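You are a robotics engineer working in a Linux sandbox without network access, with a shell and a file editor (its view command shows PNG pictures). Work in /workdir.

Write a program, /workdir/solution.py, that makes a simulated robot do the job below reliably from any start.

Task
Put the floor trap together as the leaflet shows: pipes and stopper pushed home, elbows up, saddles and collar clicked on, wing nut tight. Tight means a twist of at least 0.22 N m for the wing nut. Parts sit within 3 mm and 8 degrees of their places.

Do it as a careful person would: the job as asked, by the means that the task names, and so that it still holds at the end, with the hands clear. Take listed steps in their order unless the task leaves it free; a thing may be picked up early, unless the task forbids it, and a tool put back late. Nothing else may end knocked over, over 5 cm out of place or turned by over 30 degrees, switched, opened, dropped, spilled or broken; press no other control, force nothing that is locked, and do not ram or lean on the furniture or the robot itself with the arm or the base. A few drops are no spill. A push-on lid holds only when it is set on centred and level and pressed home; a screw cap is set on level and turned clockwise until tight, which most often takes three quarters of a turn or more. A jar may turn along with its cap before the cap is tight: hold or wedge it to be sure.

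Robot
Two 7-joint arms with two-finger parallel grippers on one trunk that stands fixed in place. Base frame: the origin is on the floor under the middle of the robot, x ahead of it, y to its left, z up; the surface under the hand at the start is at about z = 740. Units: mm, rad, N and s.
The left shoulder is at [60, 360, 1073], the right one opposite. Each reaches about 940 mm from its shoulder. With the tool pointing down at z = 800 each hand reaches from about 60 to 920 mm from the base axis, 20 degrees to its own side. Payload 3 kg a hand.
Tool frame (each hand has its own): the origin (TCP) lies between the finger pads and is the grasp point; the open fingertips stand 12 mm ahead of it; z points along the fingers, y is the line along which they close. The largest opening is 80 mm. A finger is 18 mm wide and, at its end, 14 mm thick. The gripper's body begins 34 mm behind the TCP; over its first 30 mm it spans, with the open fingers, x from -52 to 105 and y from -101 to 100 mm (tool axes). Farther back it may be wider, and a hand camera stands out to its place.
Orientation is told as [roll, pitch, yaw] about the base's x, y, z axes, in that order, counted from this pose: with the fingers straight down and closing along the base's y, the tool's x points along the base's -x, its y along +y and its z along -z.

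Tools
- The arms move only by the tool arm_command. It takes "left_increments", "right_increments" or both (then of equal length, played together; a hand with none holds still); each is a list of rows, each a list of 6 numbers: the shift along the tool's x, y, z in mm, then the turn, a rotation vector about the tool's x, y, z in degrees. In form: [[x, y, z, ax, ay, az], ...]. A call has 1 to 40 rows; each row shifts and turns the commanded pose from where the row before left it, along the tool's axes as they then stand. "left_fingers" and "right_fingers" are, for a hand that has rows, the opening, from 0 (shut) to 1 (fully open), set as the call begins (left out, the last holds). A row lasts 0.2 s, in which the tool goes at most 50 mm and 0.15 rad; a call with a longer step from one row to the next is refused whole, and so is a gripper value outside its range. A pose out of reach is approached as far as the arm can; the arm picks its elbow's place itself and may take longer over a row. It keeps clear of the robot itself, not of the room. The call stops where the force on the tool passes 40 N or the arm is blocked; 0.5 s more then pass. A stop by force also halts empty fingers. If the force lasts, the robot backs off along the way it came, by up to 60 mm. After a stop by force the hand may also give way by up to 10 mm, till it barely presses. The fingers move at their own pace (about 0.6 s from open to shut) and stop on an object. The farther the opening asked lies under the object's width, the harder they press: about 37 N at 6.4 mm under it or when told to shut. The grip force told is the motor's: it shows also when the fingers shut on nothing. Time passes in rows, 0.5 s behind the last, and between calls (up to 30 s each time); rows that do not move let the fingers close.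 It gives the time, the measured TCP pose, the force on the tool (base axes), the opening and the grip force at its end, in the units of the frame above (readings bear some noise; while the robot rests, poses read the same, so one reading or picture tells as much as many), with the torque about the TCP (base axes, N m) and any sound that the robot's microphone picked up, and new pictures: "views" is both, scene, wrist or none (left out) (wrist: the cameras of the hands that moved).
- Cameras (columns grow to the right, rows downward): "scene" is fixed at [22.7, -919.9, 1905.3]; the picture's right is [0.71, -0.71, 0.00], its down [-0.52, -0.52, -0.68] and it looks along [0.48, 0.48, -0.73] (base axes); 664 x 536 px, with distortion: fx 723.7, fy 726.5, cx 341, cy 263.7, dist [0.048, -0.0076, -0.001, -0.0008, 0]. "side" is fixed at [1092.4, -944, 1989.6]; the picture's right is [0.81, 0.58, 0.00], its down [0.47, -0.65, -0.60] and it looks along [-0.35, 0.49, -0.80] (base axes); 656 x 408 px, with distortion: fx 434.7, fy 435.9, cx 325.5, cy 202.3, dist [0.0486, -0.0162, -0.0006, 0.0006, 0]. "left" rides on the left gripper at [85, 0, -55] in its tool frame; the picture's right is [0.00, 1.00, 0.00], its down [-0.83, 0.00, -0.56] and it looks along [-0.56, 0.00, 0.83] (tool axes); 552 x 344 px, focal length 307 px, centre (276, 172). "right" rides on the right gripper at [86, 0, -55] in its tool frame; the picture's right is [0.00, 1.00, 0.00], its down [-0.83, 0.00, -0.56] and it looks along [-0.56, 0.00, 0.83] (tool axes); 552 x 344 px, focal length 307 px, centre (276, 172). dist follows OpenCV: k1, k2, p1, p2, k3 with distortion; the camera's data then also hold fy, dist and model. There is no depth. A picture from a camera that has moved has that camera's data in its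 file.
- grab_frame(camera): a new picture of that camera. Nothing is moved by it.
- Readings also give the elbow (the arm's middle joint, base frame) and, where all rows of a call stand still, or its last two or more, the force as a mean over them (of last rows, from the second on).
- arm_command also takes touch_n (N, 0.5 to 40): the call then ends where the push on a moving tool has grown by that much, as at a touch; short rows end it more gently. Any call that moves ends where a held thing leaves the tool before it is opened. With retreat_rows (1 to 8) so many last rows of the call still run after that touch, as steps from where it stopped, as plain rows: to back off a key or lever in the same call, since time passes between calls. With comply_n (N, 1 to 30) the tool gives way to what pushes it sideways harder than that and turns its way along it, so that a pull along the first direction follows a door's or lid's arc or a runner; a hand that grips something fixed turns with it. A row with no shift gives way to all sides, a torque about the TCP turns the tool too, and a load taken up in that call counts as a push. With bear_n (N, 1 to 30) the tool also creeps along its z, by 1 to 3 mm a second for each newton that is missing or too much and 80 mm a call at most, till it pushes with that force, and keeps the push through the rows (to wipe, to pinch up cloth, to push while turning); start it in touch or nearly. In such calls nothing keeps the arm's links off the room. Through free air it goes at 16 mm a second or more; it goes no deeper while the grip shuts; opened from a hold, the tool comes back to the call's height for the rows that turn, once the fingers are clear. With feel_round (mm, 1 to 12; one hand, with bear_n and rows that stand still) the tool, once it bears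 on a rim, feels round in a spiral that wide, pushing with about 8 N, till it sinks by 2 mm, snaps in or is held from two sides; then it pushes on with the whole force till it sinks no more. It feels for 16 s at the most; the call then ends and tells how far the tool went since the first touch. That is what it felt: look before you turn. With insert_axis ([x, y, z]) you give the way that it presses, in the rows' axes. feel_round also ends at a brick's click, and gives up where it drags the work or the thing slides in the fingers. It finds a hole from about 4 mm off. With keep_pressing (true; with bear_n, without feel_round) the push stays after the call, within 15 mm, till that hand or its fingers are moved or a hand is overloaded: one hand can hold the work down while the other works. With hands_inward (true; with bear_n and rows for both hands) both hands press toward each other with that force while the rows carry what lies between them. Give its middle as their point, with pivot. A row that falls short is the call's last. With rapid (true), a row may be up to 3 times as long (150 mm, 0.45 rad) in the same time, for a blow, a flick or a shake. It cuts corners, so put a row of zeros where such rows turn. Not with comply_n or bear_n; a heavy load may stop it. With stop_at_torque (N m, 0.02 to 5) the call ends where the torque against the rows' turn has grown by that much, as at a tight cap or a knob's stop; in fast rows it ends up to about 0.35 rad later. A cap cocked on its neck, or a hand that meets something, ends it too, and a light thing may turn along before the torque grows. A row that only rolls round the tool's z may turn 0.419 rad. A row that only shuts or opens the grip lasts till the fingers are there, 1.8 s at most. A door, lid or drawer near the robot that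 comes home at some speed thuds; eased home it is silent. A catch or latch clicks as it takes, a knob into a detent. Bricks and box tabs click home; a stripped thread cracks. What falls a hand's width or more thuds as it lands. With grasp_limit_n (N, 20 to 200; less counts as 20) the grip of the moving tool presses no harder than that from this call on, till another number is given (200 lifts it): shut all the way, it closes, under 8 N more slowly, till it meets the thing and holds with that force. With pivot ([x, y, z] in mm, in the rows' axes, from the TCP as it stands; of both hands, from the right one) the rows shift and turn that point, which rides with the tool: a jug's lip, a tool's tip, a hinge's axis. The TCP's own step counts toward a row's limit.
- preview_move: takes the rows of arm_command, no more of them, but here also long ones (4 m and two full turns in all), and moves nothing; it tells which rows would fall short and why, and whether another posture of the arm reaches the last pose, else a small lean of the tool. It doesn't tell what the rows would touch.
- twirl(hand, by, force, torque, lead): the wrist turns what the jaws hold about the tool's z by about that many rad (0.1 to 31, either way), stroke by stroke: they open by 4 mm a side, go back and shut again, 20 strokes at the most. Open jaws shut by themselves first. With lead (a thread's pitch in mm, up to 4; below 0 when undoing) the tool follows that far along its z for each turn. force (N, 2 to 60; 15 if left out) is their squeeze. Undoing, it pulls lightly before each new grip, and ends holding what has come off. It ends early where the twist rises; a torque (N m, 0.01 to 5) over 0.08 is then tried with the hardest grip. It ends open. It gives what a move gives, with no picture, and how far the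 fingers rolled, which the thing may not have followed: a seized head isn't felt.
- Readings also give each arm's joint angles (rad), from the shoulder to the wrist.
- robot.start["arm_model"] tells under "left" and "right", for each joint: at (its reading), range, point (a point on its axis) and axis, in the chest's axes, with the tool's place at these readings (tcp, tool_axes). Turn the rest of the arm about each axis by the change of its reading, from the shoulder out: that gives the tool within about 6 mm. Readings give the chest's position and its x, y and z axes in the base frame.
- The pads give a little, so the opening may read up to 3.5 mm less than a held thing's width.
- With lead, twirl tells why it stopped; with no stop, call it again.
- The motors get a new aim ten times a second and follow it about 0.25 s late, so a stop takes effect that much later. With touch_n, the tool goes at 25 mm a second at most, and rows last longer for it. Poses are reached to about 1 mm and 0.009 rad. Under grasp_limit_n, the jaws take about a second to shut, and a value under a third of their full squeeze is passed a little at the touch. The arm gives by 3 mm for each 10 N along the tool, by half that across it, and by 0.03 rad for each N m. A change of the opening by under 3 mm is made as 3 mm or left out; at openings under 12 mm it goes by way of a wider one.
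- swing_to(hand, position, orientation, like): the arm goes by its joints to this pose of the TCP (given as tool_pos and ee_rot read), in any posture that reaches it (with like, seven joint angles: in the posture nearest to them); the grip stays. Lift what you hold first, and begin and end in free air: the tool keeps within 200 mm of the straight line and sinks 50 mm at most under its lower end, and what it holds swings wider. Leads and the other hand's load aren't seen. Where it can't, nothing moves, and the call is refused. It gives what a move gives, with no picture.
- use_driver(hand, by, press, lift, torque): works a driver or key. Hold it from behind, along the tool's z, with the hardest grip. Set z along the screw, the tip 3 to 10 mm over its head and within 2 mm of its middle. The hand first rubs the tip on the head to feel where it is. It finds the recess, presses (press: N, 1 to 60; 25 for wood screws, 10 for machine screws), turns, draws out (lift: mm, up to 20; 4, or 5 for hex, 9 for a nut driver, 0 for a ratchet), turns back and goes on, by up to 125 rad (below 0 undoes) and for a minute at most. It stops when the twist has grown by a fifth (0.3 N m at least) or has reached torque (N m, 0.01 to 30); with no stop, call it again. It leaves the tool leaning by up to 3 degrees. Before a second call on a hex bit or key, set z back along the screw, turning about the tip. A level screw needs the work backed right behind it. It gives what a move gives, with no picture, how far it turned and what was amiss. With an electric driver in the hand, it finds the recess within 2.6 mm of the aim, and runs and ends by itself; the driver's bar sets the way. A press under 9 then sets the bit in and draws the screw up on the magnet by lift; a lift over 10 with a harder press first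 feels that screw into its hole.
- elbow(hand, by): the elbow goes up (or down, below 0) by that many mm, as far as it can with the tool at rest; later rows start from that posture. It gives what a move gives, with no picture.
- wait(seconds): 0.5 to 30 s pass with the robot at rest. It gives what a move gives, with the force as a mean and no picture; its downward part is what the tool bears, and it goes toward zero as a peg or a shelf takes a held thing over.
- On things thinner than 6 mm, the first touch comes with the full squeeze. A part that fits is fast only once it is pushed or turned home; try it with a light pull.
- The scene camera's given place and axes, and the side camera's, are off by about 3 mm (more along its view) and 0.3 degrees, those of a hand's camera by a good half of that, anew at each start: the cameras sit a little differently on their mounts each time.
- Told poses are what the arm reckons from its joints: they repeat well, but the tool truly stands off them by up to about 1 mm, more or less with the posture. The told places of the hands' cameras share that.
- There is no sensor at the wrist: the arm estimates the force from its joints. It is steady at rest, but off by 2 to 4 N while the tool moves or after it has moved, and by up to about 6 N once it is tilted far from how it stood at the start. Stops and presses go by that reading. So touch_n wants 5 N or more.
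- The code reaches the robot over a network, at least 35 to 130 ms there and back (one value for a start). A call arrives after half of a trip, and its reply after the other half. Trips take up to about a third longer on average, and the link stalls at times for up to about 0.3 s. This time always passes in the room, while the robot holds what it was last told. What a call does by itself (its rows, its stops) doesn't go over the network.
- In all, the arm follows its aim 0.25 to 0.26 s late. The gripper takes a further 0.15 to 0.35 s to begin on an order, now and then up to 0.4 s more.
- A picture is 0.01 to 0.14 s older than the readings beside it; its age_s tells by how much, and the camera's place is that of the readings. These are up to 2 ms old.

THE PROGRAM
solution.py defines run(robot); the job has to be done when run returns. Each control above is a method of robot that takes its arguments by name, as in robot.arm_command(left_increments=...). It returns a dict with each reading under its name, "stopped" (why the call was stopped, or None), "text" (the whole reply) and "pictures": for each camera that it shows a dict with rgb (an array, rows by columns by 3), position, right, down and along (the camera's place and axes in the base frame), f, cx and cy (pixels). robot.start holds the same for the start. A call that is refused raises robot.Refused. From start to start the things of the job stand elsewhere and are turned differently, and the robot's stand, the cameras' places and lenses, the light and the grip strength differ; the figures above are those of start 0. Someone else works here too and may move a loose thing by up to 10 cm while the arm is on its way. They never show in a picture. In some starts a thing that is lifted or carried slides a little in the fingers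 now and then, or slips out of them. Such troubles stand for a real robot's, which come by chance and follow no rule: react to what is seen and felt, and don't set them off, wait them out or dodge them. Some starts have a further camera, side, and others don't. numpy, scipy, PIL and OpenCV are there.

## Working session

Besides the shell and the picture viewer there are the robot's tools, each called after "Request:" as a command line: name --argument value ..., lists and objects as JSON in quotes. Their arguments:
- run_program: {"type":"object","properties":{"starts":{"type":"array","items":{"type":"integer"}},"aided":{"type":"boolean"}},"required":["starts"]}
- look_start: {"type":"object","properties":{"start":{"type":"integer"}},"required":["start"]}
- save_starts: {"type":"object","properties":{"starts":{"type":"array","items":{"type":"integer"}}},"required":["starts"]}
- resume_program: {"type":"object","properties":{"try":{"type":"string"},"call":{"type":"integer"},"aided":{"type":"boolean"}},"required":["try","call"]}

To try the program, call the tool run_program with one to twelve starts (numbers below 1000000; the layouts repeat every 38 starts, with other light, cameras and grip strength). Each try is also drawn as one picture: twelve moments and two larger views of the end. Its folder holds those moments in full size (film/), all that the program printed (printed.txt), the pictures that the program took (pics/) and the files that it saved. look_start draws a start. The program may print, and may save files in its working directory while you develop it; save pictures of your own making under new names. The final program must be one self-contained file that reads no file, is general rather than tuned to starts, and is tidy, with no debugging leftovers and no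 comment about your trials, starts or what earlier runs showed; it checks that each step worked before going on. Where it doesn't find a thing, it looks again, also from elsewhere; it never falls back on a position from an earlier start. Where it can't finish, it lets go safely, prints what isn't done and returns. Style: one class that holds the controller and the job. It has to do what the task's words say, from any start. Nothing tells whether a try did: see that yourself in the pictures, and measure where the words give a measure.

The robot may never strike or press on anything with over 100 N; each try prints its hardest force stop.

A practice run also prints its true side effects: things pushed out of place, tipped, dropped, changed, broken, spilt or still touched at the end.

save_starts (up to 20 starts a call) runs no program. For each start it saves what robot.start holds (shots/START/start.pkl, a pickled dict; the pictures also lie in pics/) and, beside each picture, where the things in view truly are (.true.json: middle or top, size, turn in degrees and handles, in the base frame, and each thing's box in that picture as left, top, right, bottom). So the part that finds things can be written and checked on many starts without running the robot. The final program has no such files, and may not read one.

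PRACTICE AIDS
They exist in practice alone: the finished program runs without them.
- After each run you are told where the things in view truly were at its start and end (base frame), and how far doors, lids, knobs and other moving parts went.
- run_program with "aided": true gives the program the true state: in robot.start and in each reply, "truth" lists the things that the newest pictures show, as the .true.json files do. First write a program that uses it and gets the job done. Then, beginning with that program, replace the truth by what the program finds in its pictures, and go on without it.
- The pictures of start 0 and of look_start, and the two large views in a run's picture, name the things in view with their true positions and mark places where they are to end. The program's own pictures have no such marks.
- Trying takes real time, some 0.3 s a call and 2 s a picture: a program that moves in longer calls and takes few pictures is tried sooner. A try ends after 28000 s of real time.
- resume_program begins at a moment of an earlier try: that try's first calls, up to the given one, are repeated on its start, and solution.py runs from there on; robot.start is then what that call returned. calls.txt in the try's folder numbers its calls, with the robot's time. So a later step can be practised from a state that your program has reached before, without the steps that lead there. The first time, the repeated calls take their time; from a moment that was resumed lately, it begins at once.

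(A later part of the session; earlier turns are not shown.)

```bash
cd /workdir && cat src/p7_job.py
```

```text
# ---------------------------------------------------------------- the controller and the job

HOVER = 100.0  # how far over a grip the hand looks at the part
FOUND, SURE = 0.45, 0.66  # the scores at which a thing counts as seen, and as seen beyond doubt
PITCH, TWIST = 1.25, 0.6  # the nut's thread in mm, and the torque reading in N m that leaves it surely tight
SURVEY = [(540, 420, 1080, 0, 18), (720, 480, 1070, 0, 15), (720, 500, 1060, -90, 10), (690, 250, 1060, 75, 10),
          (720, 130, 1070, 0, 15), (540, 120, 1080, 0, 18)]  # x, y, z, yaw and pitch of the left hand; the right mirrors it


class Setback(Exception):
    """A move went wrong in a way that a new look and another try may mend."""


class Mishap(Setback):
    """A setback by which other things may have been moved: a part fell, or the hand met something."""


class Impasse(Exception):
    """The job cannot go on."""


class FloorTrap:
    """Finds the trap and its parts with the hands' cameras and puts them together in the leaflet's order."""

    def __init__(self, robot):
        self.robot, self.readings = robot, dict(robot.start)
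        self.arms = [Record(hand=hand, side=side, chain=arm_chain(robot.start, hand), bias=np.eye(4), camera=CAMERA,
                            wood=None, held=None, grip=None, width=0.0, opening=80.0, parked=False)
                     for hand, side in (("right", -1), ("left", 1))]
        self.chains = [arm.chain for arm in self.arms]
        for arm in self.arms:
            arm.aim = self.told(arm)
        self.trap, self.goals, self.last, self.doubtful = None, leaflet_steps(), None, []
        self.snapped = self.popped = False
        self.fixed, self.things = [box(420, 1100, -700, 700, 0, TABLE + 200)], []
        self.ground = relief(self.fixed)

    # ------------------------------------------------------------ readings and plain moves

    def reading(self, arm, name):
        return np.array(self.readings[f"{arm.hand}_{name}"])

    def told(self, arm):
        pose = shift(*self.reading(arm, "tool_pos"))
        pose[:3, :3] = Rotation.from_euler("xyz", self.reading(arm, "ee_rot")).as_matrix()
        return pose @ DOWN

    def tool(self, arm):
        """Where the fingers truly are."""
        return arm.bias @ self.told(arm)

    def aimed(self, arm):
        """Where the fingers are told to be."""
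        return arm.bias @ arm.aim

    def command(self, arm, name, **arguments):
        """Makes one call; tells whether it ran to its end."""
        self.readings.update(getattr(self.robot, name)(**arguments))
        arm.parked = False
        sounds = [line for line in self.readings["text"].split("\n") if line.startswith("heard")]
        self.snapped |= any("snap" in line or "click" in line for line in sounds)
        self.popped |= any("pop" in line for line in sounds)
        whole = not self.readings["stopped"] and "out of reach" not in self.readings["text"]
        if not whole:
            arm.aim = self.told(arm)
        left = "left the tool" in (self.readings["stopped"] or "")
        if arm.held and (left or self.reading(arm, "gripper_width") < max(2.0, 0.5 * arm.width)):
            thing, arm.held = arm.held, None
            thing.pose, thing.lost = self.tool(arm) @ inverse(arm.grip), True
            self.fingers(arm, arm.opening)
            raise Mishap(f"the {thing.name} slipped out of the fingers")
        return whole

    def move(self, arm, *poses, pace=40.0, spin=8.0, **options):
        """Leads the fingers straight from pose to pose, by so many mm and degrees a row; tells whether they got there."""
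        rows = []
        for pose in poses:
            start = arm.aim
            whole = difference(start, inverse(arm.bias) @ pose)
            count = int(np.ceil(max(norm(whole[:3]) / pace, norm(whole[3:]) / spin, 1)))
            for share in np.arange(1, count + 1) / count:
                row = difference(arm.aim, start @ nudge(share * whole))
                rows.append([*row[:3].round(1).tolist(), *row[3:].round(2).tolist()])
                arm.aim = arm.aim @ nudge(rows[-1])
        return all(self.command(arm, "arm_command", **{f"{arm.hand}_increments": rows[k:k + 40]}, **options)
                   for k in range(0, len(rows), 40))

    def glide(self, arm, *poses, **options):
        """A move that nothing should be in the way of."""
        if not self.move(arm, *poses, **options):
            raise Mishap(f"the {arm.hand} hand did not get through")

    def fingers(self, arm, opening):
        rows = {f"{arm.hand}_increments": [[0.0] * 6] * 4, f"{arm.hand}_fingers": float(opening) / 80}
        self.command(arm, "arm_command", **rows)

    def lift(self, arm, height):
        self.glide(arm, shift(z=height) @ self.aimed(arm), pace=20)

    def descend(self, arm, pose):
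        """Takes the hand sideways till it is over a pose, and then gently down to it."""
        self.glide(arm, shift(z=max(0, self.aimed(arm)[2, 3] - pose[2, 3])) @ pose, pose, pace=5, touch_n=12)

    def release(self, arm, opening):
        """Takes the strain off the part and lets go of it."""
        thing, arm.held = arm.held, None
        thing.pose = self.tool(arm) @ inverse(arm.grip)
        self.move(arm, self.tool(arm))
        self.fingers(arm, opening)

    def free(self, arm):
        """Raises an empty hand gently, with another opening of the fingers whenever they catch on something."""
        for opening in (80, arm.opening, 80):
            self.move(arm, shift(z=60) @ self.tool(arm), pace=5, touch_n=15)
            if not self.readings["stopped"]:
                return
            self.fingers(arm, opening)
        raise Impasse(f"the {arm.hand} hand is caught")

    def travel(self, arm, target):
        for other in self.arms:
            if other is not arm:
                self.park(other)
        self.cruise(arm, target)

    def cruise(self, arm, target):
        """Takes the hand up, over all that is known along a way that its joints can follow, and down to a pose."""
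        arm.aim = self.told(arm)
        start, shares = self.tool(arm), np.linspace(0, 1, 18)
        posture = postures(arm.chain, [target])[0][0]
        joints = np.linspace(self.reading(arm, "joint angles"), posture, len(shares))
        tools = forward(arm.chain, joints)[0]
        misses = np.linspace(difference(tools[0], start), difference(tools[-1], target), len(shares))
        tools = tools @ np.array([nudge(miss) for miss in misses])
        points = hand_points(tools, np.full(len(tools), self.reading(arm, "gripper_width")))[0]
        if arm.held:
            points = np.concatenate([points, [apply(tool @ inverse(arm.grip), arm.held.kind.points) for tool in tools]], 1)
        balls, radii = arm_balls(arm.chain, joints)
        room = np.min([headroom(self.ground, points, 4).min(1) - 8, points[..., 2].min(1) - TABLE - 60,
                       (balls[..., 2] - radii - self.ground[(-2, *cells_under(balls))]).min(1) - 10], 0)
        needed = np.pad(np.maximum(tools[:, 2, 3] - room, np.interp(shares, (0, 1), (start[2, 3], target[2, 3]))), 1, "edge")
        tools[:, 2, 3] = np.minimum(np.maximum.accumulate(needed)[2:], np.maximum.accumulate(needed[::-1])[:1:-1])
        self.glide(arm, *tools)
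        self.straighten(arm)
        self.glide(arm, target, pace=25)

    def straighten(self, arm):
        """Brings the elbow to where the planner takes it to be."""
        joints, reached = postures(arm.chain, [arm.aim])
        if reached[0] and np.abs(joints[0] - self.reading(arm, "joint angles")).max() > 0.2:
            angles = Rotation.from_matrix((arm.aim @ DOWN)[:3, :3]).as_euler("xyz")
            with suppress(self.robot.Refused):
                self.command(arm, "swing_to", hand=arm.hand, position=arm.aim[:3, 3].tolist(), orientation=angles.tolist(),
                             like=joints[0].tolist())

    def park(self, arm):
        if not arm.parked:
            self.cruise(arm, shift(380, 500 * arm.side, 1090) @ DOWN)
            arm.parked = True

    # ------------------------------------------------------------ looking

    def look(self, arm):
        self.command(arm, "grab_frame", camera=arm.hand)
        picture = self.readings["pictures"][arm.hand]
        view = make_view(picture, self.tool(arm), arm.camera, self.reading(arm, "gripper_width"))
        view.wood = arm.wood
        return view

    def looks(self, arm, tools):
        """Pictures from those of these poses that the hand gets to."""
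        views = []
        for tool, reached in zip(tools, postures(arm.chain, tools)[1]):
            with suppress(Setback):
                if reached:
                    self.travel(arm, tool)
                    views.append(self.look(arm))
        return views

    def overview(self, arm, offset=0.0):
        return self.looks(arm, [shift(x + offset, arm.side * (y + offset), z) @ turn(Z, arm.side * yaw + offset) @ turn(Y, pitch) @ DOWN
                                for x, y, z, yaw, pitch in SURVEY])

    def circle(self, arm, point, away, yaws):
        """Pictures of a point from several sides, each with the hand as upright as its reach allows."""
        outward = unit(np.cross(point - arm.chain.points[0], Z))
        tools = []
        for yaw in yaws:
            tries = [turn(outward, lean) @ turn(Z, arm.side * yaw) @ DOWN for lean in (0, 15, 30, 45)]
            tries = np.array([shift(*(point - apply(tool @ CAMERA, away * Z))) @ tool for tool in tries])
            costs = tool_costs(arm.chain, tries, self.ground + 25, np.full(len(tries), 80.0))
            tools += [tool for tool, cost in zip(tries, costs) if cost < 4][:1]
        return self.looks(arm, tools) if tools else []

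    def solids(self, *without):
        return [s for t in self.things if not t.lost and all(t is not w for w in without) for s in placed(t.kind.solids, t.pose)]

    def scenery(self, *without):
        """What may hide a part: the trap without its board, and the other things."""
        return placed(KINDS["trap"].solids[1:], self.trap) + self.solids(*without)

    def map_without(self, *things):
        self.ground = relief(self.fixed + self.solids(*things))
        return self.ground

    def find_trap(self):
        """Finds the trap and, by looking at it from all round, how each camera and each hand truly sits."""
        for arm in self.arms:
            self.park(arm)
        views = {arm.hand: [] for arm in self.arms}
        for offset in (0, 30, -30):
            for arm in self.arms:
                views[arm.hand] += self.overview(arm, offset)
                self.park(arm)
                arm.wood = wood_tones(views[arm.hand])
                for view in views[arm.hand]:
                    view.wood = arm.wood
            found = search(KINDS["trap"], sum(views.values(), []), [], {0: np.ones(CELLS, bool)})
            if found and found[0].score > 0.22:
                break
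        else:
            raise Setback("the trap is nowhere to be seen")
        rough = found[0].pose
        self.ground = relief([box(-200, 200, -600, 600, 0, 80, rough), box(-60, 60, -60, 60, 0, 170, rough),
                              box(200, 470, -330, 380, 0, 255, rough @ shift(90))])
        for arm in self.arms:
            views[arm.hand] += self.circle(arm, apply(rough, 50 * Z), 290, (70, 20, -35, -90, -135, -180))
            arm.camera, seen = calibrate(views[arm.hand], rough)
            self.park(arm)
            self.trap = shift(z=TABLE + BOARD - seen[2, 3]) @ seen if self.trap is None else self.trap
            arm.bias = self.trap @ inverse(seen)
            for view in views[arm.hand]:
                view.pose, view.fingers = arm.bias @ view.tool @ arm.camera, placed(view.fingers, arm.bias)
        self.fixed = placed(KINDS["trap"].solids, self.trap)
        for goal in self.goals:
            goal.seats, goal.way = self.trap @ goal.seats, self.trap[:3, :3] @ goal.way
        return sum(views.values(), [])

    def search(self, kind, views, count=1, fallen=False, near=None):
        """Where these views show things of a kind on the bench or the board, anywhere or near a point."""
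        on_board = inset(KINDS["trap"].solids[0], self.trap, SPOTS)
        allowed = (inset(BENCH, self.trap, SPOTS) > 0) & (SPOTS[..., 0] < 1020 if near is None else norm(SPOTS - near) < 220)
        return search(kind, views, self.scenery(), {0: allowed & (on_board < 25), BOARD: allowed & (on_board > -10)}, count, fallen)

    def take_stock(self):
        views = self.find_trap()
        self.things = [Record(name=name, kind=kind, pose=None, goal=None, lost=True, loose=bool(kind.pinches), judged=None,
                              sought=0, shunned=0)
                       for name, kind in KINDS.items() if name != "trap" for _ in range(kind.count)]
        for least, kind in product((SURE - 0.1, FOUND), KINDS.values()):
            while lost := [thing for thing in self.things if thing.kind is kind and thing.lost]:
                places = [found for found in self.search(kind, views, len(lost)) if found.score > least]
                for thing, found in zip(lost, places):
                    thing.pose, thing.lost = found.pose, False
                if not places:
                    break
        for thing in self.things:
            if not thing.lost and np.allclose(thing.pose[2], (shift(z=TABLE) @ thing.kind.rests[0])[2]):
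                self.fixed += placed(thing.kind.holder, thing.pose @ inverse(thing.kind.rests[0]))
        if self.things[0].lost:
            self.fixed.append(box(290, 470, -330, 380, 0, 255, self.trap))

    def surround(self, point):
        """Close pictures of a point from all round."""
        arm = self.arms[int(point[1] > 0)]
        self.map_without()
        self.fingers(arm, 80)
        return self.circle(arm, point, 330, (60, -20, -100, -170))

    def seek(self, thing):
        """Looks for a lost part: closely where it was, and then where a look over the whole bench suggests."""
        kind, guess, fallen, fits = thing.kind, thing.pose, thing.pose is not None, [Record(score=0)]
        for offset in (30, -30, 0):
            if guess is not None:
                point = middle_of(kind, guess) * (1, 1, 0) + (TABLE + 15) * Z
                if views := self.surround(point):
                    fits += [refine(kind, guess, views, self.scenery(), True), *self.search(kind, views, 1, True, point)]
            found = max(fits, key=lambda fit: fit.score)
            if found.score > SURE or not offset:
                break
            self.map_without()
            views = [view for arm in self.arms for view in self.overview(arm, offset)]
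            guess = next((place.pose for place in self.search(kind, views, 1, fallen)), None)
        thing.sought += 1
        if found.score > FOUND:
            twins = found.pose @ kind.twins
            thing.pose, thing.lost, thing.sought = twins[off_rest(kind, twins).argmin()], False, 0

    def review(self):
        """Looks over the whole bench, and counts each loose part that no longer lies as it did as lost."""
< truncated lines 293-404 >
...3}, bear_n=8, feel_round=4,
                         insert_axis=(goal.way @ self.told(arm)[:3, :3]).tolist())
            arm.aim = self.told(arm)
        ahead = self.ahead(arm, goal.way, end)
        if self.snapped or ahead < min(goal.depth / 2, 7):
            return True
        self.move(arm, shift(*-goal.way * (goal.depth + 8 - ahead)) @ self.tool(arm), pace=4)
        return False

    def push(self, arm, way, end, most):
        """Pushes, a little harder each time, till something snaps, the force is reached or the fingers slide past the end."""
        idle = min(self.reading(arm, "wrist_force") @ way, 2)
        for _ in range(30 if most else 0):
            if self.snapped or idle - self.reading(arm, "wrist_force") @ way >= most or self.ahead(arm, way, end) < -4:
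                break
            if not self.move(arm, shift(*1.2 * way) @ self.aimed(arm)):
                break

    def screw(self, arm):
        """Turns the nut down, in half turns with a new grip for each; tells whether it got tight."""
        thing, grip, arm.opening = arm.held, arm.grip, 58
        lowest = self.trap[2, 3] + 168.5
        height = max(lowest, self.tool(arm)[2, 3] + 0.5)
        sense = np.sign(arm.chain.axes[6] @ arm.chain.tool[:3, 2])

        def roll(degrees, rise=0.0, **options):
            nut, shares = self.aimed(arm) @ inverse(grip), np.linspace(0, 1, 2 + int(abs(degrees) / 20))[1:]
            return self.move(arm, *(shift(*nut[:3, 3]) @ turn(Z, -share * degrees) @ shift(*share * rise * Z - nut[:3, 3])
                                    @ nut @ grip for share in shares), spin=20, **options)

        for _ in range(30):
            stroke = max(0, 90 + sense * np.degrees(arm.chain.limits[6].mean() - self.reading(arm, "joint angles")[6]))
            sink = min(PITCH * stroke / 360, height - lowest)
            if stroke > 10 and not roll(stroke, -sink, stop_at_torque=0.35):
                for _ in range(24):
                    roll(4)
                    self.command(arm, "wait", seconds=0.5)
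                    if self.reading(arm, "wrist_torque")[2] > TWIST:
                        return True
            arm.held, height = None, height - sink
            self.fingers(arm, arm.opening)
            roll(-180, height - self.aimed(arm)[2, 3])
            self.fingers(arm, 0)
            arm.held = thing
        return False

    def press(self, thing, goal):
        """Presses a part home with the fingertips; returns the arm that is over it afterwards, if one gets there."""
        plan = pressing(self.chains, goal, thing.pose, self.map_without())
        if not np.isfinite(plan.cost):
            return None
        arm, start = self.arms[plan.arm], shift(*-10 * goal.way) @ plan.tool
        end = shift(*remaining(goal, thing.pose)[0] * goal.way) @ plan.tool
        self.fingers(arm, goal.spread)
        self.travel(arm, shift(z=40) @ start)
        self.descend(arm, start)
        self.move(arm, end, pace=2, touch_n=7)
        self.push(arm, goal.way, shift(*6 * goal.way) @ end, 34 if goal.snaps else max(goal.force, 12) + 6)
        self.move(arm, start, pace=5)
        self.lift(arm, 70)
        return arm

    def shortfall(self, arm, thing, goal):
        """Looks how far a part that was let go is from home. One that is not on its way in counts as loose again."""
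        kind, others = thing.kind, self.scenery(thing)
        for closely in (False, True):
            views = self.surround(thing.pose[:3, 3]) if closely else [self.look(arm)]
            found = fit(kind.solids, thing.pose, thing.pose, [2 + 3 * closely] * 6, views, others)
            short, beside = remaining(goal, found.pose)
            if found.quality > 0.33 and beside < 3.5 and short < 0.7 * goal.depth + 2:
                thing.pose = found.pose if short > 1.5 else thing.pose
                return short
        thing.loose = thing.lost = True
        raise Setback(f"the {thing.name} is not in its place")

    def fit_in(self, arm, goal, seat):
        """Brings the held part to its seat and pushes it in."""
        self.snapped = False
        for _ in range(3):
            end = self.line_up(arm, goal, seat) @ arm.grip
            if self.enter(arm, goal, end):
                self.push(arm, goal.way, end, goal.force)
                return
        raise Setback(f"the {goal.name} does not go in")

    def secure(self, arm, goal):
        """Lets go of a part that is held in its seat, and makes sure that it is fast; tells whether it is."""
        thing, tight = arm.held, goal.threaded and self.screw(arm)
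        self.release(arm, arm.opening)
        home = shift(z=-goal.drop) @ least_turned((goal.seats[:, None] @ goal.kind.twins).reshape(-1, 4, 4), thing.pose)
        thing.pose[:3, 3], thing.goal, thing.loose = home[:3, 3], goal, False
        self.lift(arm, 70)
        for pressed in (False, True):
            if tight or goal.snaps and self.snapped:
                thing.pose = home
                return True
            if self.shortfall(arm, thing, goal) < (2.8 if pressed else 1.6) and not (goal.snaps or goal.threaded):
                return True
            if not (pressed or goal.threaded):
                arm = self.press(thing, goal) or arm
        if goal.refits == 3:
            return False
        thing.loose, goal.refits = True, goal.refits + 1
        raise Setback(f"the {goal.name} is not fast")

    def mend(self):
        """After something has popped off: looks at all that had snapped in, and presses home again what has moved."""
        self.popped = False
        for thing in [thing for thing in self.things if thing.goal and thing.goal.snaps and not thing.loose]:
            views, others = self.surround(thing.pose[:3, 3]), self.scenery(thing)
            starts = [shift(*-back * thing.goal.way) @ thing.pose for back in (0, 6, 12, 18)]
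            found = max((fit(thing.kind.solids, pose, pose, [2.5] * 6, views, others) for pose in starts),
                        key=lambda found: found.quality)
            if found.quality > 0.33 and remaining(thing.goal, found.pose)[0] > 1.6:
                home, thing.pose, self.snapped = thing.pose, found.pose, False
                self.press(thing, thing.goal)
                thing.pose = home
                if not self.snapped:
                    self.doubtful.append(thing.name)

    # ------------------------------------------------------------ the job

    def loose(self, point, name=None):
        """The parts that lie about, of one kind or of any, the nearest to a point first."""
        things = [thing for thing in self.things if thing.loose and not thing.lost and name in (None, thing.name)]
        return sorted(things, key=lambda thing: norm(middle_of(thing.kind, thing.pose)[:2] - point[:2]))

    def takes(self, thing, *without):
        return taking_costs(self.chains, thing.kind, thing.pose, self.map_without(thing, *without)) + thing.shunned

    def aside(self, thing, *without):
        """The leg to a stop where a part is in no one's way and can still be taken when the rest is built."""
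        takes = self.takes(thing, *without)
        later = relief(self.fixed + self.solids(thing) + stretches(self.goals))
        stops = [stop for stop in free_stops(thing.kind, self.trap, later)
                 if norm(stop[:2, 3] - thing.pose[:2, 3]) > 80 and norm(stop[:2, 3] - self.trap[:2, 3]) > 240]
        if not stops or not np.isfinite(takes).any():
            return Record(cost=np.inf)
        goal = next(goal for goal in self.goals if goal.kind is thing.kind)
        return detour(self.chains, thing, takes, seating_costs(self.chains, goal, self.ground).min(1), np.array(stops), later)

    def route(self, thing, ends, costs, *without):
        """The next leg of a part's way to one of these ends: the last, if that is easy, or else one to a stop."""
        takes = self.takes(thing, *without)
        leg = best_leg(thing, takes, costs, ends, True)
        if leg.cost > 7 and np.isfinite(takes).any():
            stops, choice = free_stops(thing.kind, self.trap, self.ground), 24
            if thing.name == "baffle":
                stops, choice = np.vstack([stops, ledges(self.trap, self.ground)]), 150
            leg = min(leg, detour(self.chains, thing, takes, costs.min(1), stops, self.ground, choice), key=cost_of)
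        return leg

    def homeward(self, thing, goal, *without):
        return self.route(thing, goal.seats, seating_costs(self.chains, goal, self.map_without(thing, *without)), *without)

    def in_the_way(self):
        """A part that a pipe would run into, or that would be hard to take once the trap is built, if there is one."""
        built = self.fixed + self.solids(*self.loose(self.trap[:3, 3]))
        for thing in self.loose(self.trap[:3, 3]):
            gap = gap_to(stretches(self.goals), thing)
            if thing.kind is not self.goals[0].kind and thing.judged is not thing.pose and gap < 150:
                last = max(k for k, goal in enumerate(self.goals) if goal.kind is thing.kind)
                before = [s for goal in self.goals[:last] for s in placed(goal.kind.solids, goal.seats[0])]
                now, then = (taking_costs(self.chains, thing.kind, thing.pose, relief(built + more)).min() for more in ([], before))
                if gap < 8 or then > max(min(now, 18) + 2, 5):
                    return thing
                thing.judged = thing.pose
        return None

    def fetching(self, thing, *without):
        """The collar's next leg on its way to draw a part nearer."""
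        for collar in self.loose(self.trap[:3, 3], "collar"):
            tow = hauling(self.chains, collar.kind, thing, self.map_without(collar, thing, *without))
            if np.isfinite(tow.cost):
                leg = self.route(collar, tow.ends, tow.costs)
                leg.tow = tow
                return leg
        return Record(cost=np.inf)

    def cleared(self, thing, planner):
        """A part's leg by this planner or, if a neighbour is much in its way, the leg that moves the neighbour."""
        leg = planner(thing)
        if leg.cost > 25:
            for other in self.loose(middle_of(thing.kind, thing.pose))[1:4]:
                if planner(thing, other).cost < min(leg.cost - 15, 99) and np.isfinite((away := self.aside(other)).cost):
                    return away
        return leg

    def unblock(self, thing, planner):
        """The next leg for a part that may be hard to get at; it may have to be righted or fetched first."""
        leg = self.cleared(thing, planner)
        if leg.cost > 40 and off_rest(thing.kind, thing.pose) > 20:
            leg = min(leg, righting(self.chains, thing, self.takes(thing), self.trap, self.ground), key=cost_of)
        if leg.cost > 40:
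            leg = min(leg, self.cleared(thing, self.fetching), key=cost_of)
        return leg

    def choose(self, goal):
        """The next leg towards a goal."""
        while thing := self.in_the_way():
            if np.isfinite((leg := self.unblock(thing, self.aside)).cost):
                return leg
            thing.judged = thing.pose
        legs, things = [], sorted(self.loose(goal.seats[0, :3, 3], goal.name), key=lambda thing: thing is not self.last)
        for thing in [thing for thing in things if gap_to(stretches([goal]), thing) < 8] or things:
            legs.append(self.homeward(thing, goal))
            if legs[-1].cost < 25:
                return legs[-1]
        for thing in [leg.thing for leg in sorted(legs, key=cost_of)]:
            if np.isfinite((leg := self.unblock(thing, lambda part, *more: self.homeward(part, goal, *more))).cost):
                return leg
        raise Impasse(f"no grip leads the {goal.name} to its place")

    def advance(self, goal):
        """Carries out one leg towards a goal; tells whether the goal is reached."""
        for thing in self.things:
            needed = thing.kind is goal.kind and not self.loose(goal.seats[0, :3, 3], goal.name)
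            if thing.loose and thing.lost and thing.sought <= needed:
                self.seek(thing)
        if not self.loose(goal.seats[0, :3, 3], goal.name):
            raise Impasse(f"no {goal.name} is to be seen")
        leg = self.choose(goal)
        arm, thing, self.last = self.arms[leg.arm], leg.thing, leg.thing
        try:
            if not self.take(thing, leg):
                return False
            came = self.withdraw(arm, goal)
            if came and (leg.tow or not leg.last):
                if leg.last:
                    self.haul(arm, leg)
                self.set_down(arm, thing.pose if leg.last else leg.end)
                thing.judged = leg.end if leg.tow else None
                return False
            if came:
                self.fit_in(arm, goal, leg.end)
            if not self.secure(arm, goal):
                self.doubtful.append(goal.name)
            return True
        except Setback:
            if not thing.lost:
                thing.shunned = thing.shunned + 4 * similar_grips(thing.kind, leg.grip)
                thing.lost = thing.loose and arm.held is None
            raise

    def recover(self):
        """Sets down what is held, where it was taken or else where it is, and raises the hands."""
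        for arm in self.arms:
            with suppress(Setback):
                if arm.held:
                    self.set_down(arm, arm.held.pose)
            with suppress(Setback):
                if arm.held:
                    self.move(arm, shift(z=TABLE - self.tool(arm)[2, 3]) @ self.tool(arm), pace=5, touch_n=8)
                    arm.held.lost = True
                    self.release(arm, arm.opening)
            if self.tool(arm)[2, 3] < TABLE + 200:
                self.free(arm)

    def achieve(self, goal):
        for _ in range(16):
            try:
                if self.popped:
                    self.mend()
                if self.advance(goal):
                    return
            except Setback as setback:
                print(f"Trying again: {setback}.")
                self.recover()
                if isinstance(setback, Mishap):
                    self.review()
        raise Impasse(f"the {goal.name} could not be fitted")

    def assemble(self):
        try:
            self.take_stock()
            while self.goals:
                self.achieve(self.goals[0])
                self.goals.pop(0)
            if self.popped:
                self.mend()
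        except (Setback, Impasse) as reason:
            print(f"Stopping: {reason}.")
        for arm in self.arms:
            with suppress(Setback):
                self.park(arm)
        undone = [f"{name} (not surely fast)" for name in self.doubtful] + [goal.name for goal in self.goals]
        print("Not done: " + ", ".join(undone) if undone else "The floor trap is put together.")


def run(robot):
    FloorTrap(robot).assemble()
```

```bash
cd /workdir && sed -n 290,408p src/p7_job.py
```

```text
    def review(self):
        """Looks over the whole bench, and counts each loose part that no longer lies as it did as lost."""
        self.map_without()
        views = [view for arm in self.arms for view in self.overview(arm)]
        for thing in self.loose(self.trap[:3, 3]):
            found = settle(thing.kind, thing.pose, views, self.scenery(thing), 2)
            thing.lost = found.score < SURE - 0.1 or norm(found.moved[:3]) > 4

    # ------------------------------------------------------------ handling

    def take(self, thing, leg):
        """Looks at a part from over its grip, twice on the way down, and takes it, unless that needs a new plan."""
        arm, grips, planned = self.arms[leg.arm], grips_of(thing.kind), thing.pose
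        grip, others = grips.tool[leg.grip], self.scenery(thing)
        self.map_without()
        tool, opening = swerved(thing.pose @ grip, grips.opening[leg.grip], leg.swerve)
        self.fingers(arm, opening)
        self.travel(arm, shift(z=HOVER) @ tool)
        for height in (40, 0):
            view = self.look(arm)
            found = settle(thing.kind, thing.pose, [view], others, 2.5)
            if height:
                found = max(found, refine(thing.kind, thing.pose, [view], others), key=lambda fit: fit.score + 0.1 * (fit is found))
            if found.score < FOUND:
                thing.lost = True
                raise Setback(f"the {thing.name} is not where it was")
            thing.pose = least_turned(found.pose @ thing.kind.twins, planned)
            change = difference(planned @ grip, thing.pose @ grip)
            if norm(change[:3]) > 8 or norm(change[3:]) > 10:
                return False
            self.descend(arm, shift(z=height) @ swerved(thing.pose @ grip, grips.opening[leg.grip], leg.swerve)[0])
        self.fingers(arm, 0)
        width = self.reading(arm, "gripper_width")
        if not -4.5 < width - grips.width[leg.grip] < 2.5:
            self.fingers(arm, opening)
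            raise Setback(f"the fingers missed the {thing.name}")
        arm.held, arm.grip, arm.width, arm.opening = thing, grip, width, grips.opening[leg.grip]
        self.map_without(thing)
        return True

    def withdraw(self, arm, goal):
        """Lifts the held part, out of its seat if it is partly in. Tells whether it came, or else withstood the pull."""
        start, depth = self.aimed(arm), inserted(goal, arm.held)
        if depth and not self.move(arm, shift(*-depth * goal.way) @ start, pace=2, touch_n=20):
            self.move(arm, start)
            self.snapped = remaining(goal, arm.held.pose)[0] < 1.6
            return False
        self.lift(arm, 25)
        return True

    def see_held(self, arm, view):
        """Finds out how the part has slid in the fingers and, if enough of it shows, how it has turned."""
        solids, tool = arm.held.kind.solids, self.tool(arm)
        pose = tool @ inverse(arm.grip)
        free = np.repeat([True, visible_edges(view, placed(solids, pose), []).weights.sum() > 70], 3)
        near, far = (fit(solids, pose, tool @ shift(z=PAD), free * leeway, [view])
                     for leeway in ([1.5, 0.6, 1.5, 0.5, 0, 1], [6, 0.6, 6, 1.5, 9, 4]))
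        margin = 1.03 if abs(far.moved[4]) > 2 else 1.25
        found = far if far.quality * far.seen > margin * near.quality * near.seen + 4 else near
        if found.quality > 0.3:
            arm.grip = inverse(found.pose) @ tool

    def see_seat(self, arm, view, seat):
        """The shift of the trap around a seat, as this view shows it."""
        solids = placed(KINDS["trap"].solids, self.trap) + self.solids(*(thing for thing in self.things if thing.loose))
        near = [solid for solid in solids if distance([solid], seat[None, :3, 3])[0] < 90]
        held = placed(arm.held.kind.solids, self.tool(arm) @ inverse(arm.grip))
        found = fit(near, np.eye(4), seat, [0.8, 0.8, 0.5, 0, 0, 0], [view], held + solids)
        return found.pose if found.quality > 0.3 and found.seen > 60 else np.eye(4)

    def set_down(self, arm, pose):
        """Lowers the held part till it touches and lets go; if it may come to rest otherwise, it counts as lost."""
        thing = arm.held
        self.travel(arm, shift(z=40) @ pose @ arm.grip)
        self.see_held(arm, self.look(arm))
        end = pose @ arm.grip
        if self.move(arm, shift(z=40) @ end, shift(z=8) @ end, pace=5, touch_n=12):
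            self.move(arm, shift(z=-3) @ end, pace=1, touch_n=5)
        thing.lost = self.ahead(arm, -Z, end) > 4 or off_rest(thing.kind, pose) > 5
        self.release(arm, arm.opening)
        thing.pose = pose
        self.lift(arm, 60)

    def haul(self, arm, leg):
        """Sets the held collar over a part that no hand gets at, and draws the part nearer."""
        self.travel(arm, shift(z=60) @ leg.end @ arm.grip)
        self.see_held(arm, self.look(arm))
        self.descend(arm, leg.end @ arm.grip)
        self.move(arm, shift(*leg.tow.haul) @ self.aimed(arm), pace=4, touch_n=12)
        leg.tow.load.pose = shift(*leg.tow.haul) @ leg.tow.load.pose
        self.lift(arm, 70)
        self.map_without(arm.held)
        leg.tow.load.lost = True

    def line_up(self, arm, goal, seat):
        """Brings a part before its seat, and returns the seat as it shows from there."""
        back, seen = shift(*-goal.way * (goal.depth + 8)), seat
        self.travel(arm, shift(z=60) @ back @ seat @ arm.grip)
        for _ in range(2):
            view = self.look(arm)
            self.see_held(arm, view)
            seen = self.see_seat(arm, view, seen) @ seat
            self.descend(arm, back @ seen @ arm.grip)
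        return seen

    def ahead(self, arm, way, end):
        """How far the fingers still have to go, along a way, to a pose."""
        return (end[:3, 3] - self.tool(arm)[:3, 3]) @ way

    def enter(self, arm, goal, end):
        """Slides a part in till it is nearly home, feeling round where it meets the rim; backs off if it doesn't go in."""
        self.move(arm, shift(*-goal.way * 2.5 * bool(goal.force)) @ end, pace=2, touch_n=10)
        if self.ahead(arm, goal.way, end) > 4.5 and not self.snapped:
            self.command(arm, "arm_command", **{f"{arm.hand}_increments": [[0.0] * 6] * 3}, bear_n=8, feel_round=4,
                         insert_axis=(goal.way @ self.told(arm)[:3, :3]).tolist())
            arm.aim = self.told(arm)
        ahead = self.ahead(arm, goal.way, end)
        if self.snapped or ahead < min(goal.depth / 2, 7):
```

```bash
cd /workdir && cat src/p6_plan.py
```

```text
# ---------------------------------------------------------------- room for the hand

FINE, ORIGIN, EXTENT = 2.0, np.array([350.0, -780.0]), (400, 780)  # the grid of the height maps
WIDENINGS = np.r_[2, 4:77:6]  # how far each height map spreads what stands on the table
HEADROOM = np.array([1, 3, 8, 12, 18])  # the margins over the first of them


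def relief(solids):
    """Height maps of the table with these solids on it, one for each widening."""
    heights = np.full(EXTENT, TABLE, np.float32)
    for solid in solids:
        eye = solid.at[:3, 3] + 1e5 * Z
        rim = (outline([solid], eye, 10)[0][:, :2] - ORIGIN) / FINE
        (a, c), (b, d) = np.clip([rim.min(0) - 2, rim.max(0) + 4], 0, EXTENT).astype(int)
        rays = lattice(ORIGIN[0] + FINE * np.arange(a, b), ORIGIN[1] + FINE * np.arange(c, d), [TABLE]) - eye
        tops = eye[2] + rays[:, 2] * first_hit([solid], eye, rays, -0.5) - 0.5
        heights[a:b, c:d] = np.maximum(heights[a:b, c:d], tops.reshape(b - a, d - c))
    maps = [heights]
    for step in np.diff(WIDENINGS, prepend=0) / FINE:
        disc = np.hypot(*np.ogrid[-step:step + 1, -step:step + 1]) < step + 0.3
        maps.append(cv2.dilate(maps[-1], disc.astype(np.uint8)))
    return np.stack(maps[1:])


def cells_under(points):
    return np.moveaxis(np.clip((points[..., :2] - ORIGIN) / FINE + 0.5, 0, np.subtract(EXTENT, 1)).astype(np.int32), -1, 0)


def headroom(ground, points, margins):
    return points[..., 2] - ground[(margins, *cells_under(points))] - HEADROOM[margins]


def crowding(ground, points, margins):
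    """A cost for each row of points: endless where one is within its margin, and growing with those within the next."""
    near = np.sum(headroom(ground, points, margins + 1) < 0, -1)
    return np.where(headroom(ground, points, margins).min(-1) < 0, np.inf, np.log1p(near) / 3)


def crust(low, high, spacing=12):
    """Points all over the faces of a box."""
    points = lattice(*(np.linspace(a, b, 2 + int((b - a) / spacing)) for a, b in zip(low, high)))
    return points[np.any(np.isclose(points, low) | np.isclose(points, high), 1)]


def body_points():
    """The gripper's body, the box on its back, the camera and its stalk."""
    body = crust((-17, -101, -100), (17, 101, -34))
    body[:, 0] *= np.interp(body[:, 2], (-100, -34), (1.8, 1))
    return np.vstack([body, crust((-52, -18, -80), (-30, 18, -44)), crust((72, -13, -82), (108, 13, -47)),
                      np.linspace((25, 0, -88), (75, 0, -64), 5)])


BODY, FINGERS = body_points(), outline(finger_solids(2), -1000 * Z, 6)[0]


def finger_points(width):
    return FINGERS + np.multiply.outer(np.asarray(width) / 2 - 1, np.sign(FINGERS) * Y)


def hand_points(tools, *widths):
    """Points on the hand, with its fingers at each of these widths, and the margin that each needs."""
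    points = np.concatenate([np.broadcast_to(BODY, (len(tools), *BODY.shape)), *map(finger_points, widths)], 1)
    return points @ tools[:, :3, :3].transpose(0, 2, 1) + tools[:, None, :3, 3], 1 * (np.arange(points.shape[1]) < len(BODY))


def arm_balls(chain, joints):
    """The middles and radii of balls that fill the last link, the wrist and the forearm."""
    tools, points, axes = forward(chain, joints)
    elbow, wrist, inward = points[:, 3], points[:, 5], -axes[:, 5] * np.sign(chain.points[0, 1])
    middles = [tools[:, :3] @ (0, y, z, 1) for y, z in ((-62, -128), (0, -135), (0, -165), (0, -200), (0, -245))]
    middles += [wrist + inward * out + (elbow - wrist) * back for out, back in
                ((-10, 0), (30, 0), (70, 0), (70, 0.1), (62, 0.2), (50, 0.3), (32, 0.42), (10, 0.55))]
    return np.stack(middles, 1), np.array([26] + [45] * 4 + [56] * 8)


def arm_room(ground, middles, radii):
    """How far the nearest of each row of balls is from what stands on the table."""
    above = np.maximum(middles[..., 2] - ground[(slice(None), *cells_under(middles))], 0)
    return (np.hypot(above, np.r_[0, WIDENINGS[:-1]][:, None, None]).min(0) - radii).min(-1)


# ---------------------------------------------------------------- choosing grips and ways

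SWERVES = np.vstack([lattice((0,), (0, 6, -6, 12, -12, 19, -19), (0, 0.5, -0.5, 1, -1)),
                     lattice((8, -8, 15, -15), (0, 9, -9, 18, -18), (0, 0.7, -0.7))])  # degrees of roll and yaw, and an offset


def grips_of(kind):
    """The tool's poses, in the part's frame, at which shut fingers meet the part at one of its pinches alone."""
    if kind.grips is None:
        grips = [Record(**vars(p), tool=p.frame @ turn(Y, lean) @ DOWN @ turn(Z, flip) @ shift(z=-PAD))
                 for p in kind.pinches for lean in range(0, 360, 5 if kind.slides else 10) for flip in (0, 180)]
        grips = [g for g in grips if distance(kind.solids, apply(g.tool, finger_points(g.width))).min() > -0.8]
        for grip in grips:
            seen = apply(inverse(grip.tool @ CAMERA), kind.points)
            grip.cost += 1 - np.mean(np.all(np.abs(seen[:, :2]) < seen[:, 2:] * (0.9, 0.56), 1))
        kind.grips = Record(**{name: np.array([getattr(g, name) for g in grips]) for name in ("tool", "width", "opening", "cost")})
    return kind.grips


def similar_grips(kind, index):
    tools = grips_of(kind).tool
    return (norm((tools - tools[index])[:, :3, 3]) < 9) & (norm((tools - tools[index])[:, :3, 2]) < 0.3)


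def leaning(tools):
    return np.degrees(np.arccos(np.clip(-tools[..., 2, 2], -1, 1)))


def own_costs(kind, pose):
    """For each grip, the cost of the hand's lean and of its passing the part itself, straight down or up."""
    key = tuple(pose[2, :3].round(2) + 0.0)
    if key not in kind.postures:
        grips, raised = grips_of(kind), shift(*([700, 0, 1000] - pose[:3, 3])) @ pose
        tools = raised @ grips.tool
        costs = crowding(relief(placed(kind.solids, raised)), *hand_points(tools, grips.opening))
        kind.postures[key] = np.where(leaning(tools) < 85, 0.3 * costs + (leaning(tools) / 30) ** 2, np.inf)
    return kind.postures[key]


def tool_costs(chain, tools, ground, *widths):
    """For each of the tool's poses, the cost of how near the arm comes to its limits and to the things."""
    costs = np.full(len(tools), np.inf)
    near = np.flatnonzero(norm(tools[:, :3] @ (0, 0, -207, 1) - chain.points[0]) < 815)
    for part in np.array_split(near, 1 + len(near) // 500):
        costs[part] = crowding(ground, *hand_points(tools[part], *(width[part] for width in widths)))
    free = np.flatnonzero(np.isfinite(costs))
    for part in np.array_split(free, 1 + len(free) // 1000) if len(free) else ():
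        joints, reached = postures(chain, tools[part])
        strain = np.interp(joints[:, 3], (0.58, 0.7, 0.95), (8, 0.75, 0)) + 0.2 * joints[:, 4] ** 2
        room = arm_room(ground, *arm_balls(chain, joints))
        costs[part] += np.where(reached & (room > 1), strain + np.interp(room, (1, 8, 16), (15, 2, 0)), np.inf)
    return costs


def holding_costs(chain, kind, poses, wanted, ground):
    """The cost of holding a part at each of these poses (rows) by each of the wanted grips (columns)."""
    grips = grips_of(kind)
    costs = np.where(wanted, [own_costs(kind, pose) for pose in poses], np.inf)
    row, column = np.nonzero(np.isfinite(costs))
    costs[row, column] += tool_costs(chain, poses[row] @ grips.tool[column], ground, grips.opening[column], grips.width[column])
    return costs


def cost_of(leg):
    return leg.cost


def cheapest(costs, count):
    return np.isfinite(costs) & (np.argsort(np.argsort(costs)) < count)


def swerved(tools, openings, swerve):
    """The tool's poses and openings, askew and off centre. The shutting fingers draw a light part into line."""
    offsets = swerve[2] * (80 - openings) / 2
    turned = turn(Z, swerve[1]) @ tools @ turn(X, swerve[0])
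    turned[..., 3] += (tools - turned) @ (0, 0, PAD, 1) + turned[..., 1] * offsets[..., None]
    return turned, openings + 2 * np.abs(offsets)


def taking_costs(chains, kind, pose, ground):
    """The cost of taking a part where it rests, for each swerve, arm and grip; swerves count only where they are needed."""
    grips, own = grips_of(kind), own_costs(kind, pose)
    costs = np.full((len(SWERVES), len(chains), len(own)), np.inf)
    costs[0] = [holding_costs(chain, kind, pose[None], True, ground)[0] for chain in chains]
    if kind.slides and costs.min() > 5:
        ground, able = np.maximum(ground, relief(placed(kind.solids, pose))), np.isfinite(own)
        for row, swerve in zip(costs[1:], SWERVES[1:]):
            if not swerve[0] or costs.min() > 12:
                tools, openings = swerved(pose @ grips.tool[able], grips.opening[able], swerve)
                extra = own[able] + abs(swerve[0]) / 2 + abs(swerve[1]) / 4 + (openings - grips.opening[able]) / 12
                row[:, able] = [tool_costs(chain, tools, ground, openings) + extra for chain in chains]
    return costs + grips.cost


def seating_costs(chains, goal, ground):
    """The cost of bringing a part home, for each arm, seat and grip."""
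    grips, entries = grips_of(goal.kind), shift(*-goal.way * (goal.depth + 8)) @ goal.seats
    apt = (leaning(goal.seats[:, None] @ grips.tool) <= goal.lean) & (grips.width <= goal.span)
    seats = [holding_costs(chain, goal.kind, goal.seats, apt, ground) for chain in chains]
    entries = [holding_costs(chain, goal.kind, entries, np.isfinite(costs), ground) for chain, costs in zip(chains, seats)]
    return np.maximum(seats, entries) + np.c_[goal.costs] + grips.cost


def stretches(goals):
    """The solids of these goals' parts, both in their seats and just before them."""
    return [solid for goal in goals for back in (0, goal.depth + 8)
            for solid in placed(goal.kind.solids, shift(*-goal.way * back) @ goal.seats[0])]


def remaining(goal, pose):
    """How far a part at this pose still has to go along its goal's way, and how far beside that way it is."""
    offset = goal.seats[0, :3, 3] - goal.drop * Z - pose[:3, 3]
    return offset @ goal.way, norm(np.cross(offset, goal.way))


def inserted(goal, thing):
    """By how much a part is past the point where its goal's way begins; 0 if it is not on that way."""
    short, beside = remaining(goal, thing.pose)
    return max(0, goal.depth + goal.drop + 8 - short) if thing.kind is goal.kind and beside < 12 else 0


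def gap_to(solids, thing):
    return distance(solids, apply(thing.pose, thing.kind.points)).min()


def best_leg(thing, takes, gives, ends, last):
    """The cheapest arm, grip and end to bring a part to."""
    totals = takes.min(0)[:, None] + gives
    arm, end, grip = np.unravel_index(totals.argmin(), totals.shape)
    return Record(thing=thing, cost=totals[arm, end, grip], arm=arm, grip=grip, swerve=SWERVES[takes[:, arm, grip].argmin()],
                  end=ends[end], last=last, tow=None)


def detour(chains, thing, takes, gives, stops, ground, choice=24):
    """The first leg of the cheapest way home by way of one or more of the stops; so many grips of each sort are tried."""
    kind, grips = thing.kind, grips_of(thing.kind)
    rests = np.array([shift(700, 0, TABLE) @ resting for resting in kind.lies])
    bare = crowding(relief([]), *hand_points((rests[:, None] @ grips.tool).reshape(-1, 4, 4), np.tile(grips.opening, len(rests))))
    handy = cheapest(np.sum(bare.reshape(len(rests), -1) + [own_costs(kind, pose) for pose in rests], 0) + grips.cost, choice)
    holds = np.array([holding_costs(chain, kind, stops, cheapest(take, choice) | cheapest(give, choice) | handy, ground)
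                      for chain, take, give in zip(chains, takes.min(0), gives)]) + 2
    for _ in range(3):
        onward = np.c_[(holds + gives[:, None]).min((0, 2))]
        gives = np.minimum(gives, (holds + onward).min(1) + grips.cost)
    return best_leg(thing, takes, holds + onward, stops, False)


def free_stops(kind, trap, ground, lies=None, count=14):
    """Poses, spread over the bench, at which a part can be set down clear of all else, on the board or beside it."""
    lies = [yaw @ resting for resting in (kind.lies if lies is None else lies) for yaw in turns(Z, 30)]
    lies = np.array([shift(*-middle_of(kind, lie)[:2]) @ lie for lie in lies])
    shadows = np.array([apply(lie, kind.points[::3]) * (1, 1, 0) for lie in lies])
    spots = lattice(np.arange(460, 860, 20.0), np.arange(-600, 601, 20.0), [TABLE])
    spots = spots[inset(BENCH, trap, spots) > 72]
    edges = np.array([inset(KINDS["trap"].solids[0], trap, shadows + spot) for spot in spots])
    raised = inset(KINDS["trap"].solids[0], trap, spots) > 0
    spots[:, 2] += BOARD * raised
    fits = np.where(raised[:, None], edges.min(2) > 3, edges.max(2) < -15)
    fits &= [headroom(ground, shadows + spot, 2).min(1) > -HEADROOM[2] - 1 for spot in spots]
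    around = np.minimum(spots[:, 2] - ground[(slice(None), *cells_under(spots))], 0).mean(0)
    merit, stops = fits.mean(1) + around / 50 - spots[:, 0] / 500, []
    for _ in range(count):
        best = np.argmax(np.where(fits.any(1), merit, -np.inf))
        stops += list(shift(*spots[best]) @ lies[fits[best]])
        fits[norm(spots - spots[best]) < 90] = False
    return np.array(stops)


def ledges(trap, ground):
    """Poses in which the baffle lies flat on the board with its tab over the rim, where slanting fingers get at it."""
    baffle, board = KINDS["baffle"], KINDS["trap"].solids[0]
    poses = np.array([trap @ turn(Z, heading(normal)) @ shift(offset - 58, along) @ baffle.lies[0]
                      for normal, offset in zip(board.normals, board.offsets) for along in range(-150, 151, 30)])
    return poses[[headroom(ground, apply(pose, baffle.points), 2).min() > -HEADROOM[2] - 1
                  and inset(board, trap, apply(pose, 15 * Z)) > 40 for pose in poses]]


def righting(chains, thing, takes, trap, ground):
    """The leg that tips a fallen part as far towards a way of resting as one grip allows."""
    kind, up = thing.kind, thing.pose[2, :3]
    for share in (0.85, 0.7, 0.55, 0.4, 0):
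        lies = [lie(kind, apply(turn(unit(np.cross(up, aim)), share * angle(up, aim)), up)) for aim in kind.lies[:, 2, :3]]
        stops = free_stops(kind, trap, ground, lies, 6)
        holds = np.array([holding_costs(chain, kind, stops, np.isfinite(take), ground) for chain, take in zip(chains, takes.min(0))])
        leg = best_leg(thing, takes, holds + np.c_[off_rest(kind, stops)] / 10, stops, False)
        if leg.cost < 40:
            break
    return leg


def hauling(chains, ring, thing, ground):
    """Where to set a ring over a part, and by how much to draw it then so that a hand gets at the part."""
    points, middle = apply(thing.pose, thing.kind.points), middle_of(thing.kind, thing.pose)
    spots = lattice(*[np.arange(-28, 29, 2.0)] * 2, [0]) + (*middle[:2], points[:, 2].min() + 5)
    spots = spots[norm((points[::3] - spots[:, None])[..., :2]).max(1) < 48]
    around, best = np.maximum(ground, relief(placed(thing.kind.solids, thing.pose))), Record(cost=np.inf)
    for length, way in product((150, 115, 80), turns(Z, 15)[:, :3, 0]) if len(spots) else ():
        track = np.vstack([ring.points[::4] + gone * way for gone in np.linspace(0, length, 6)])
        clear = spots[headroom(ground, track + spots[:, None], 0).min(1) > 0]
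        if len(clear):
            ends, drawn = shift(*clear[np.argmax(clear @ way)]) @ turns(Z, 20), shift(*(length - 10) * way) @ thing.pose
            costs = np.array([holding_costs(chain, ring, ends, True, around) for chain in chains])
            costs += [holding_costs(chain, ring, shift(*length * way) @ ends, np.isfinite(cost), ground) for chain, cost in zip(chains, costs)]
            if costs.min() < best.cost:
                costs += taking_costs(chains, thing.kind, drawn, ground).min()
                best = min(best, Record(cost=costs.min(), costs=costs, ends=ends, haul=length * way, load=thing), key=cost_of)
    return best


def pressing(chains, goal, pose, ground):
    """The arm and the tool's pose with which the fingertips touch a part at its anvil, and what that costs."""
    around = shift(*(pose - goal.seats[0])[:3, 3]) @ goal.seats @ shift(*goal.anvil)
    tools = np.array([at @ turn(Y, lean) @ DOWN @ flip for at in around for lean in range(-60, 61, 15) for flip in turns(Z, 180)])
    tools = np.array([tool @ shift(-9 * np.sign((goal.way @ tool[:3, 0]).round(1)), 0, -12) for tool in tools])
    spread = np.full(len(tools), float(goal.spread))
    costs = [tool_costs(chain, shift(*-6 * goal.way) @ tools, ground, spread) for chain in chains]
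    costs += angle(tools[:, :3, 2], goal.way) / 30
    arm, best = np.unravel_index(costs.argmin(), costs.shape)
    return Record(arm=arm, tool=tools[best], cost=costs[arm, best])
```

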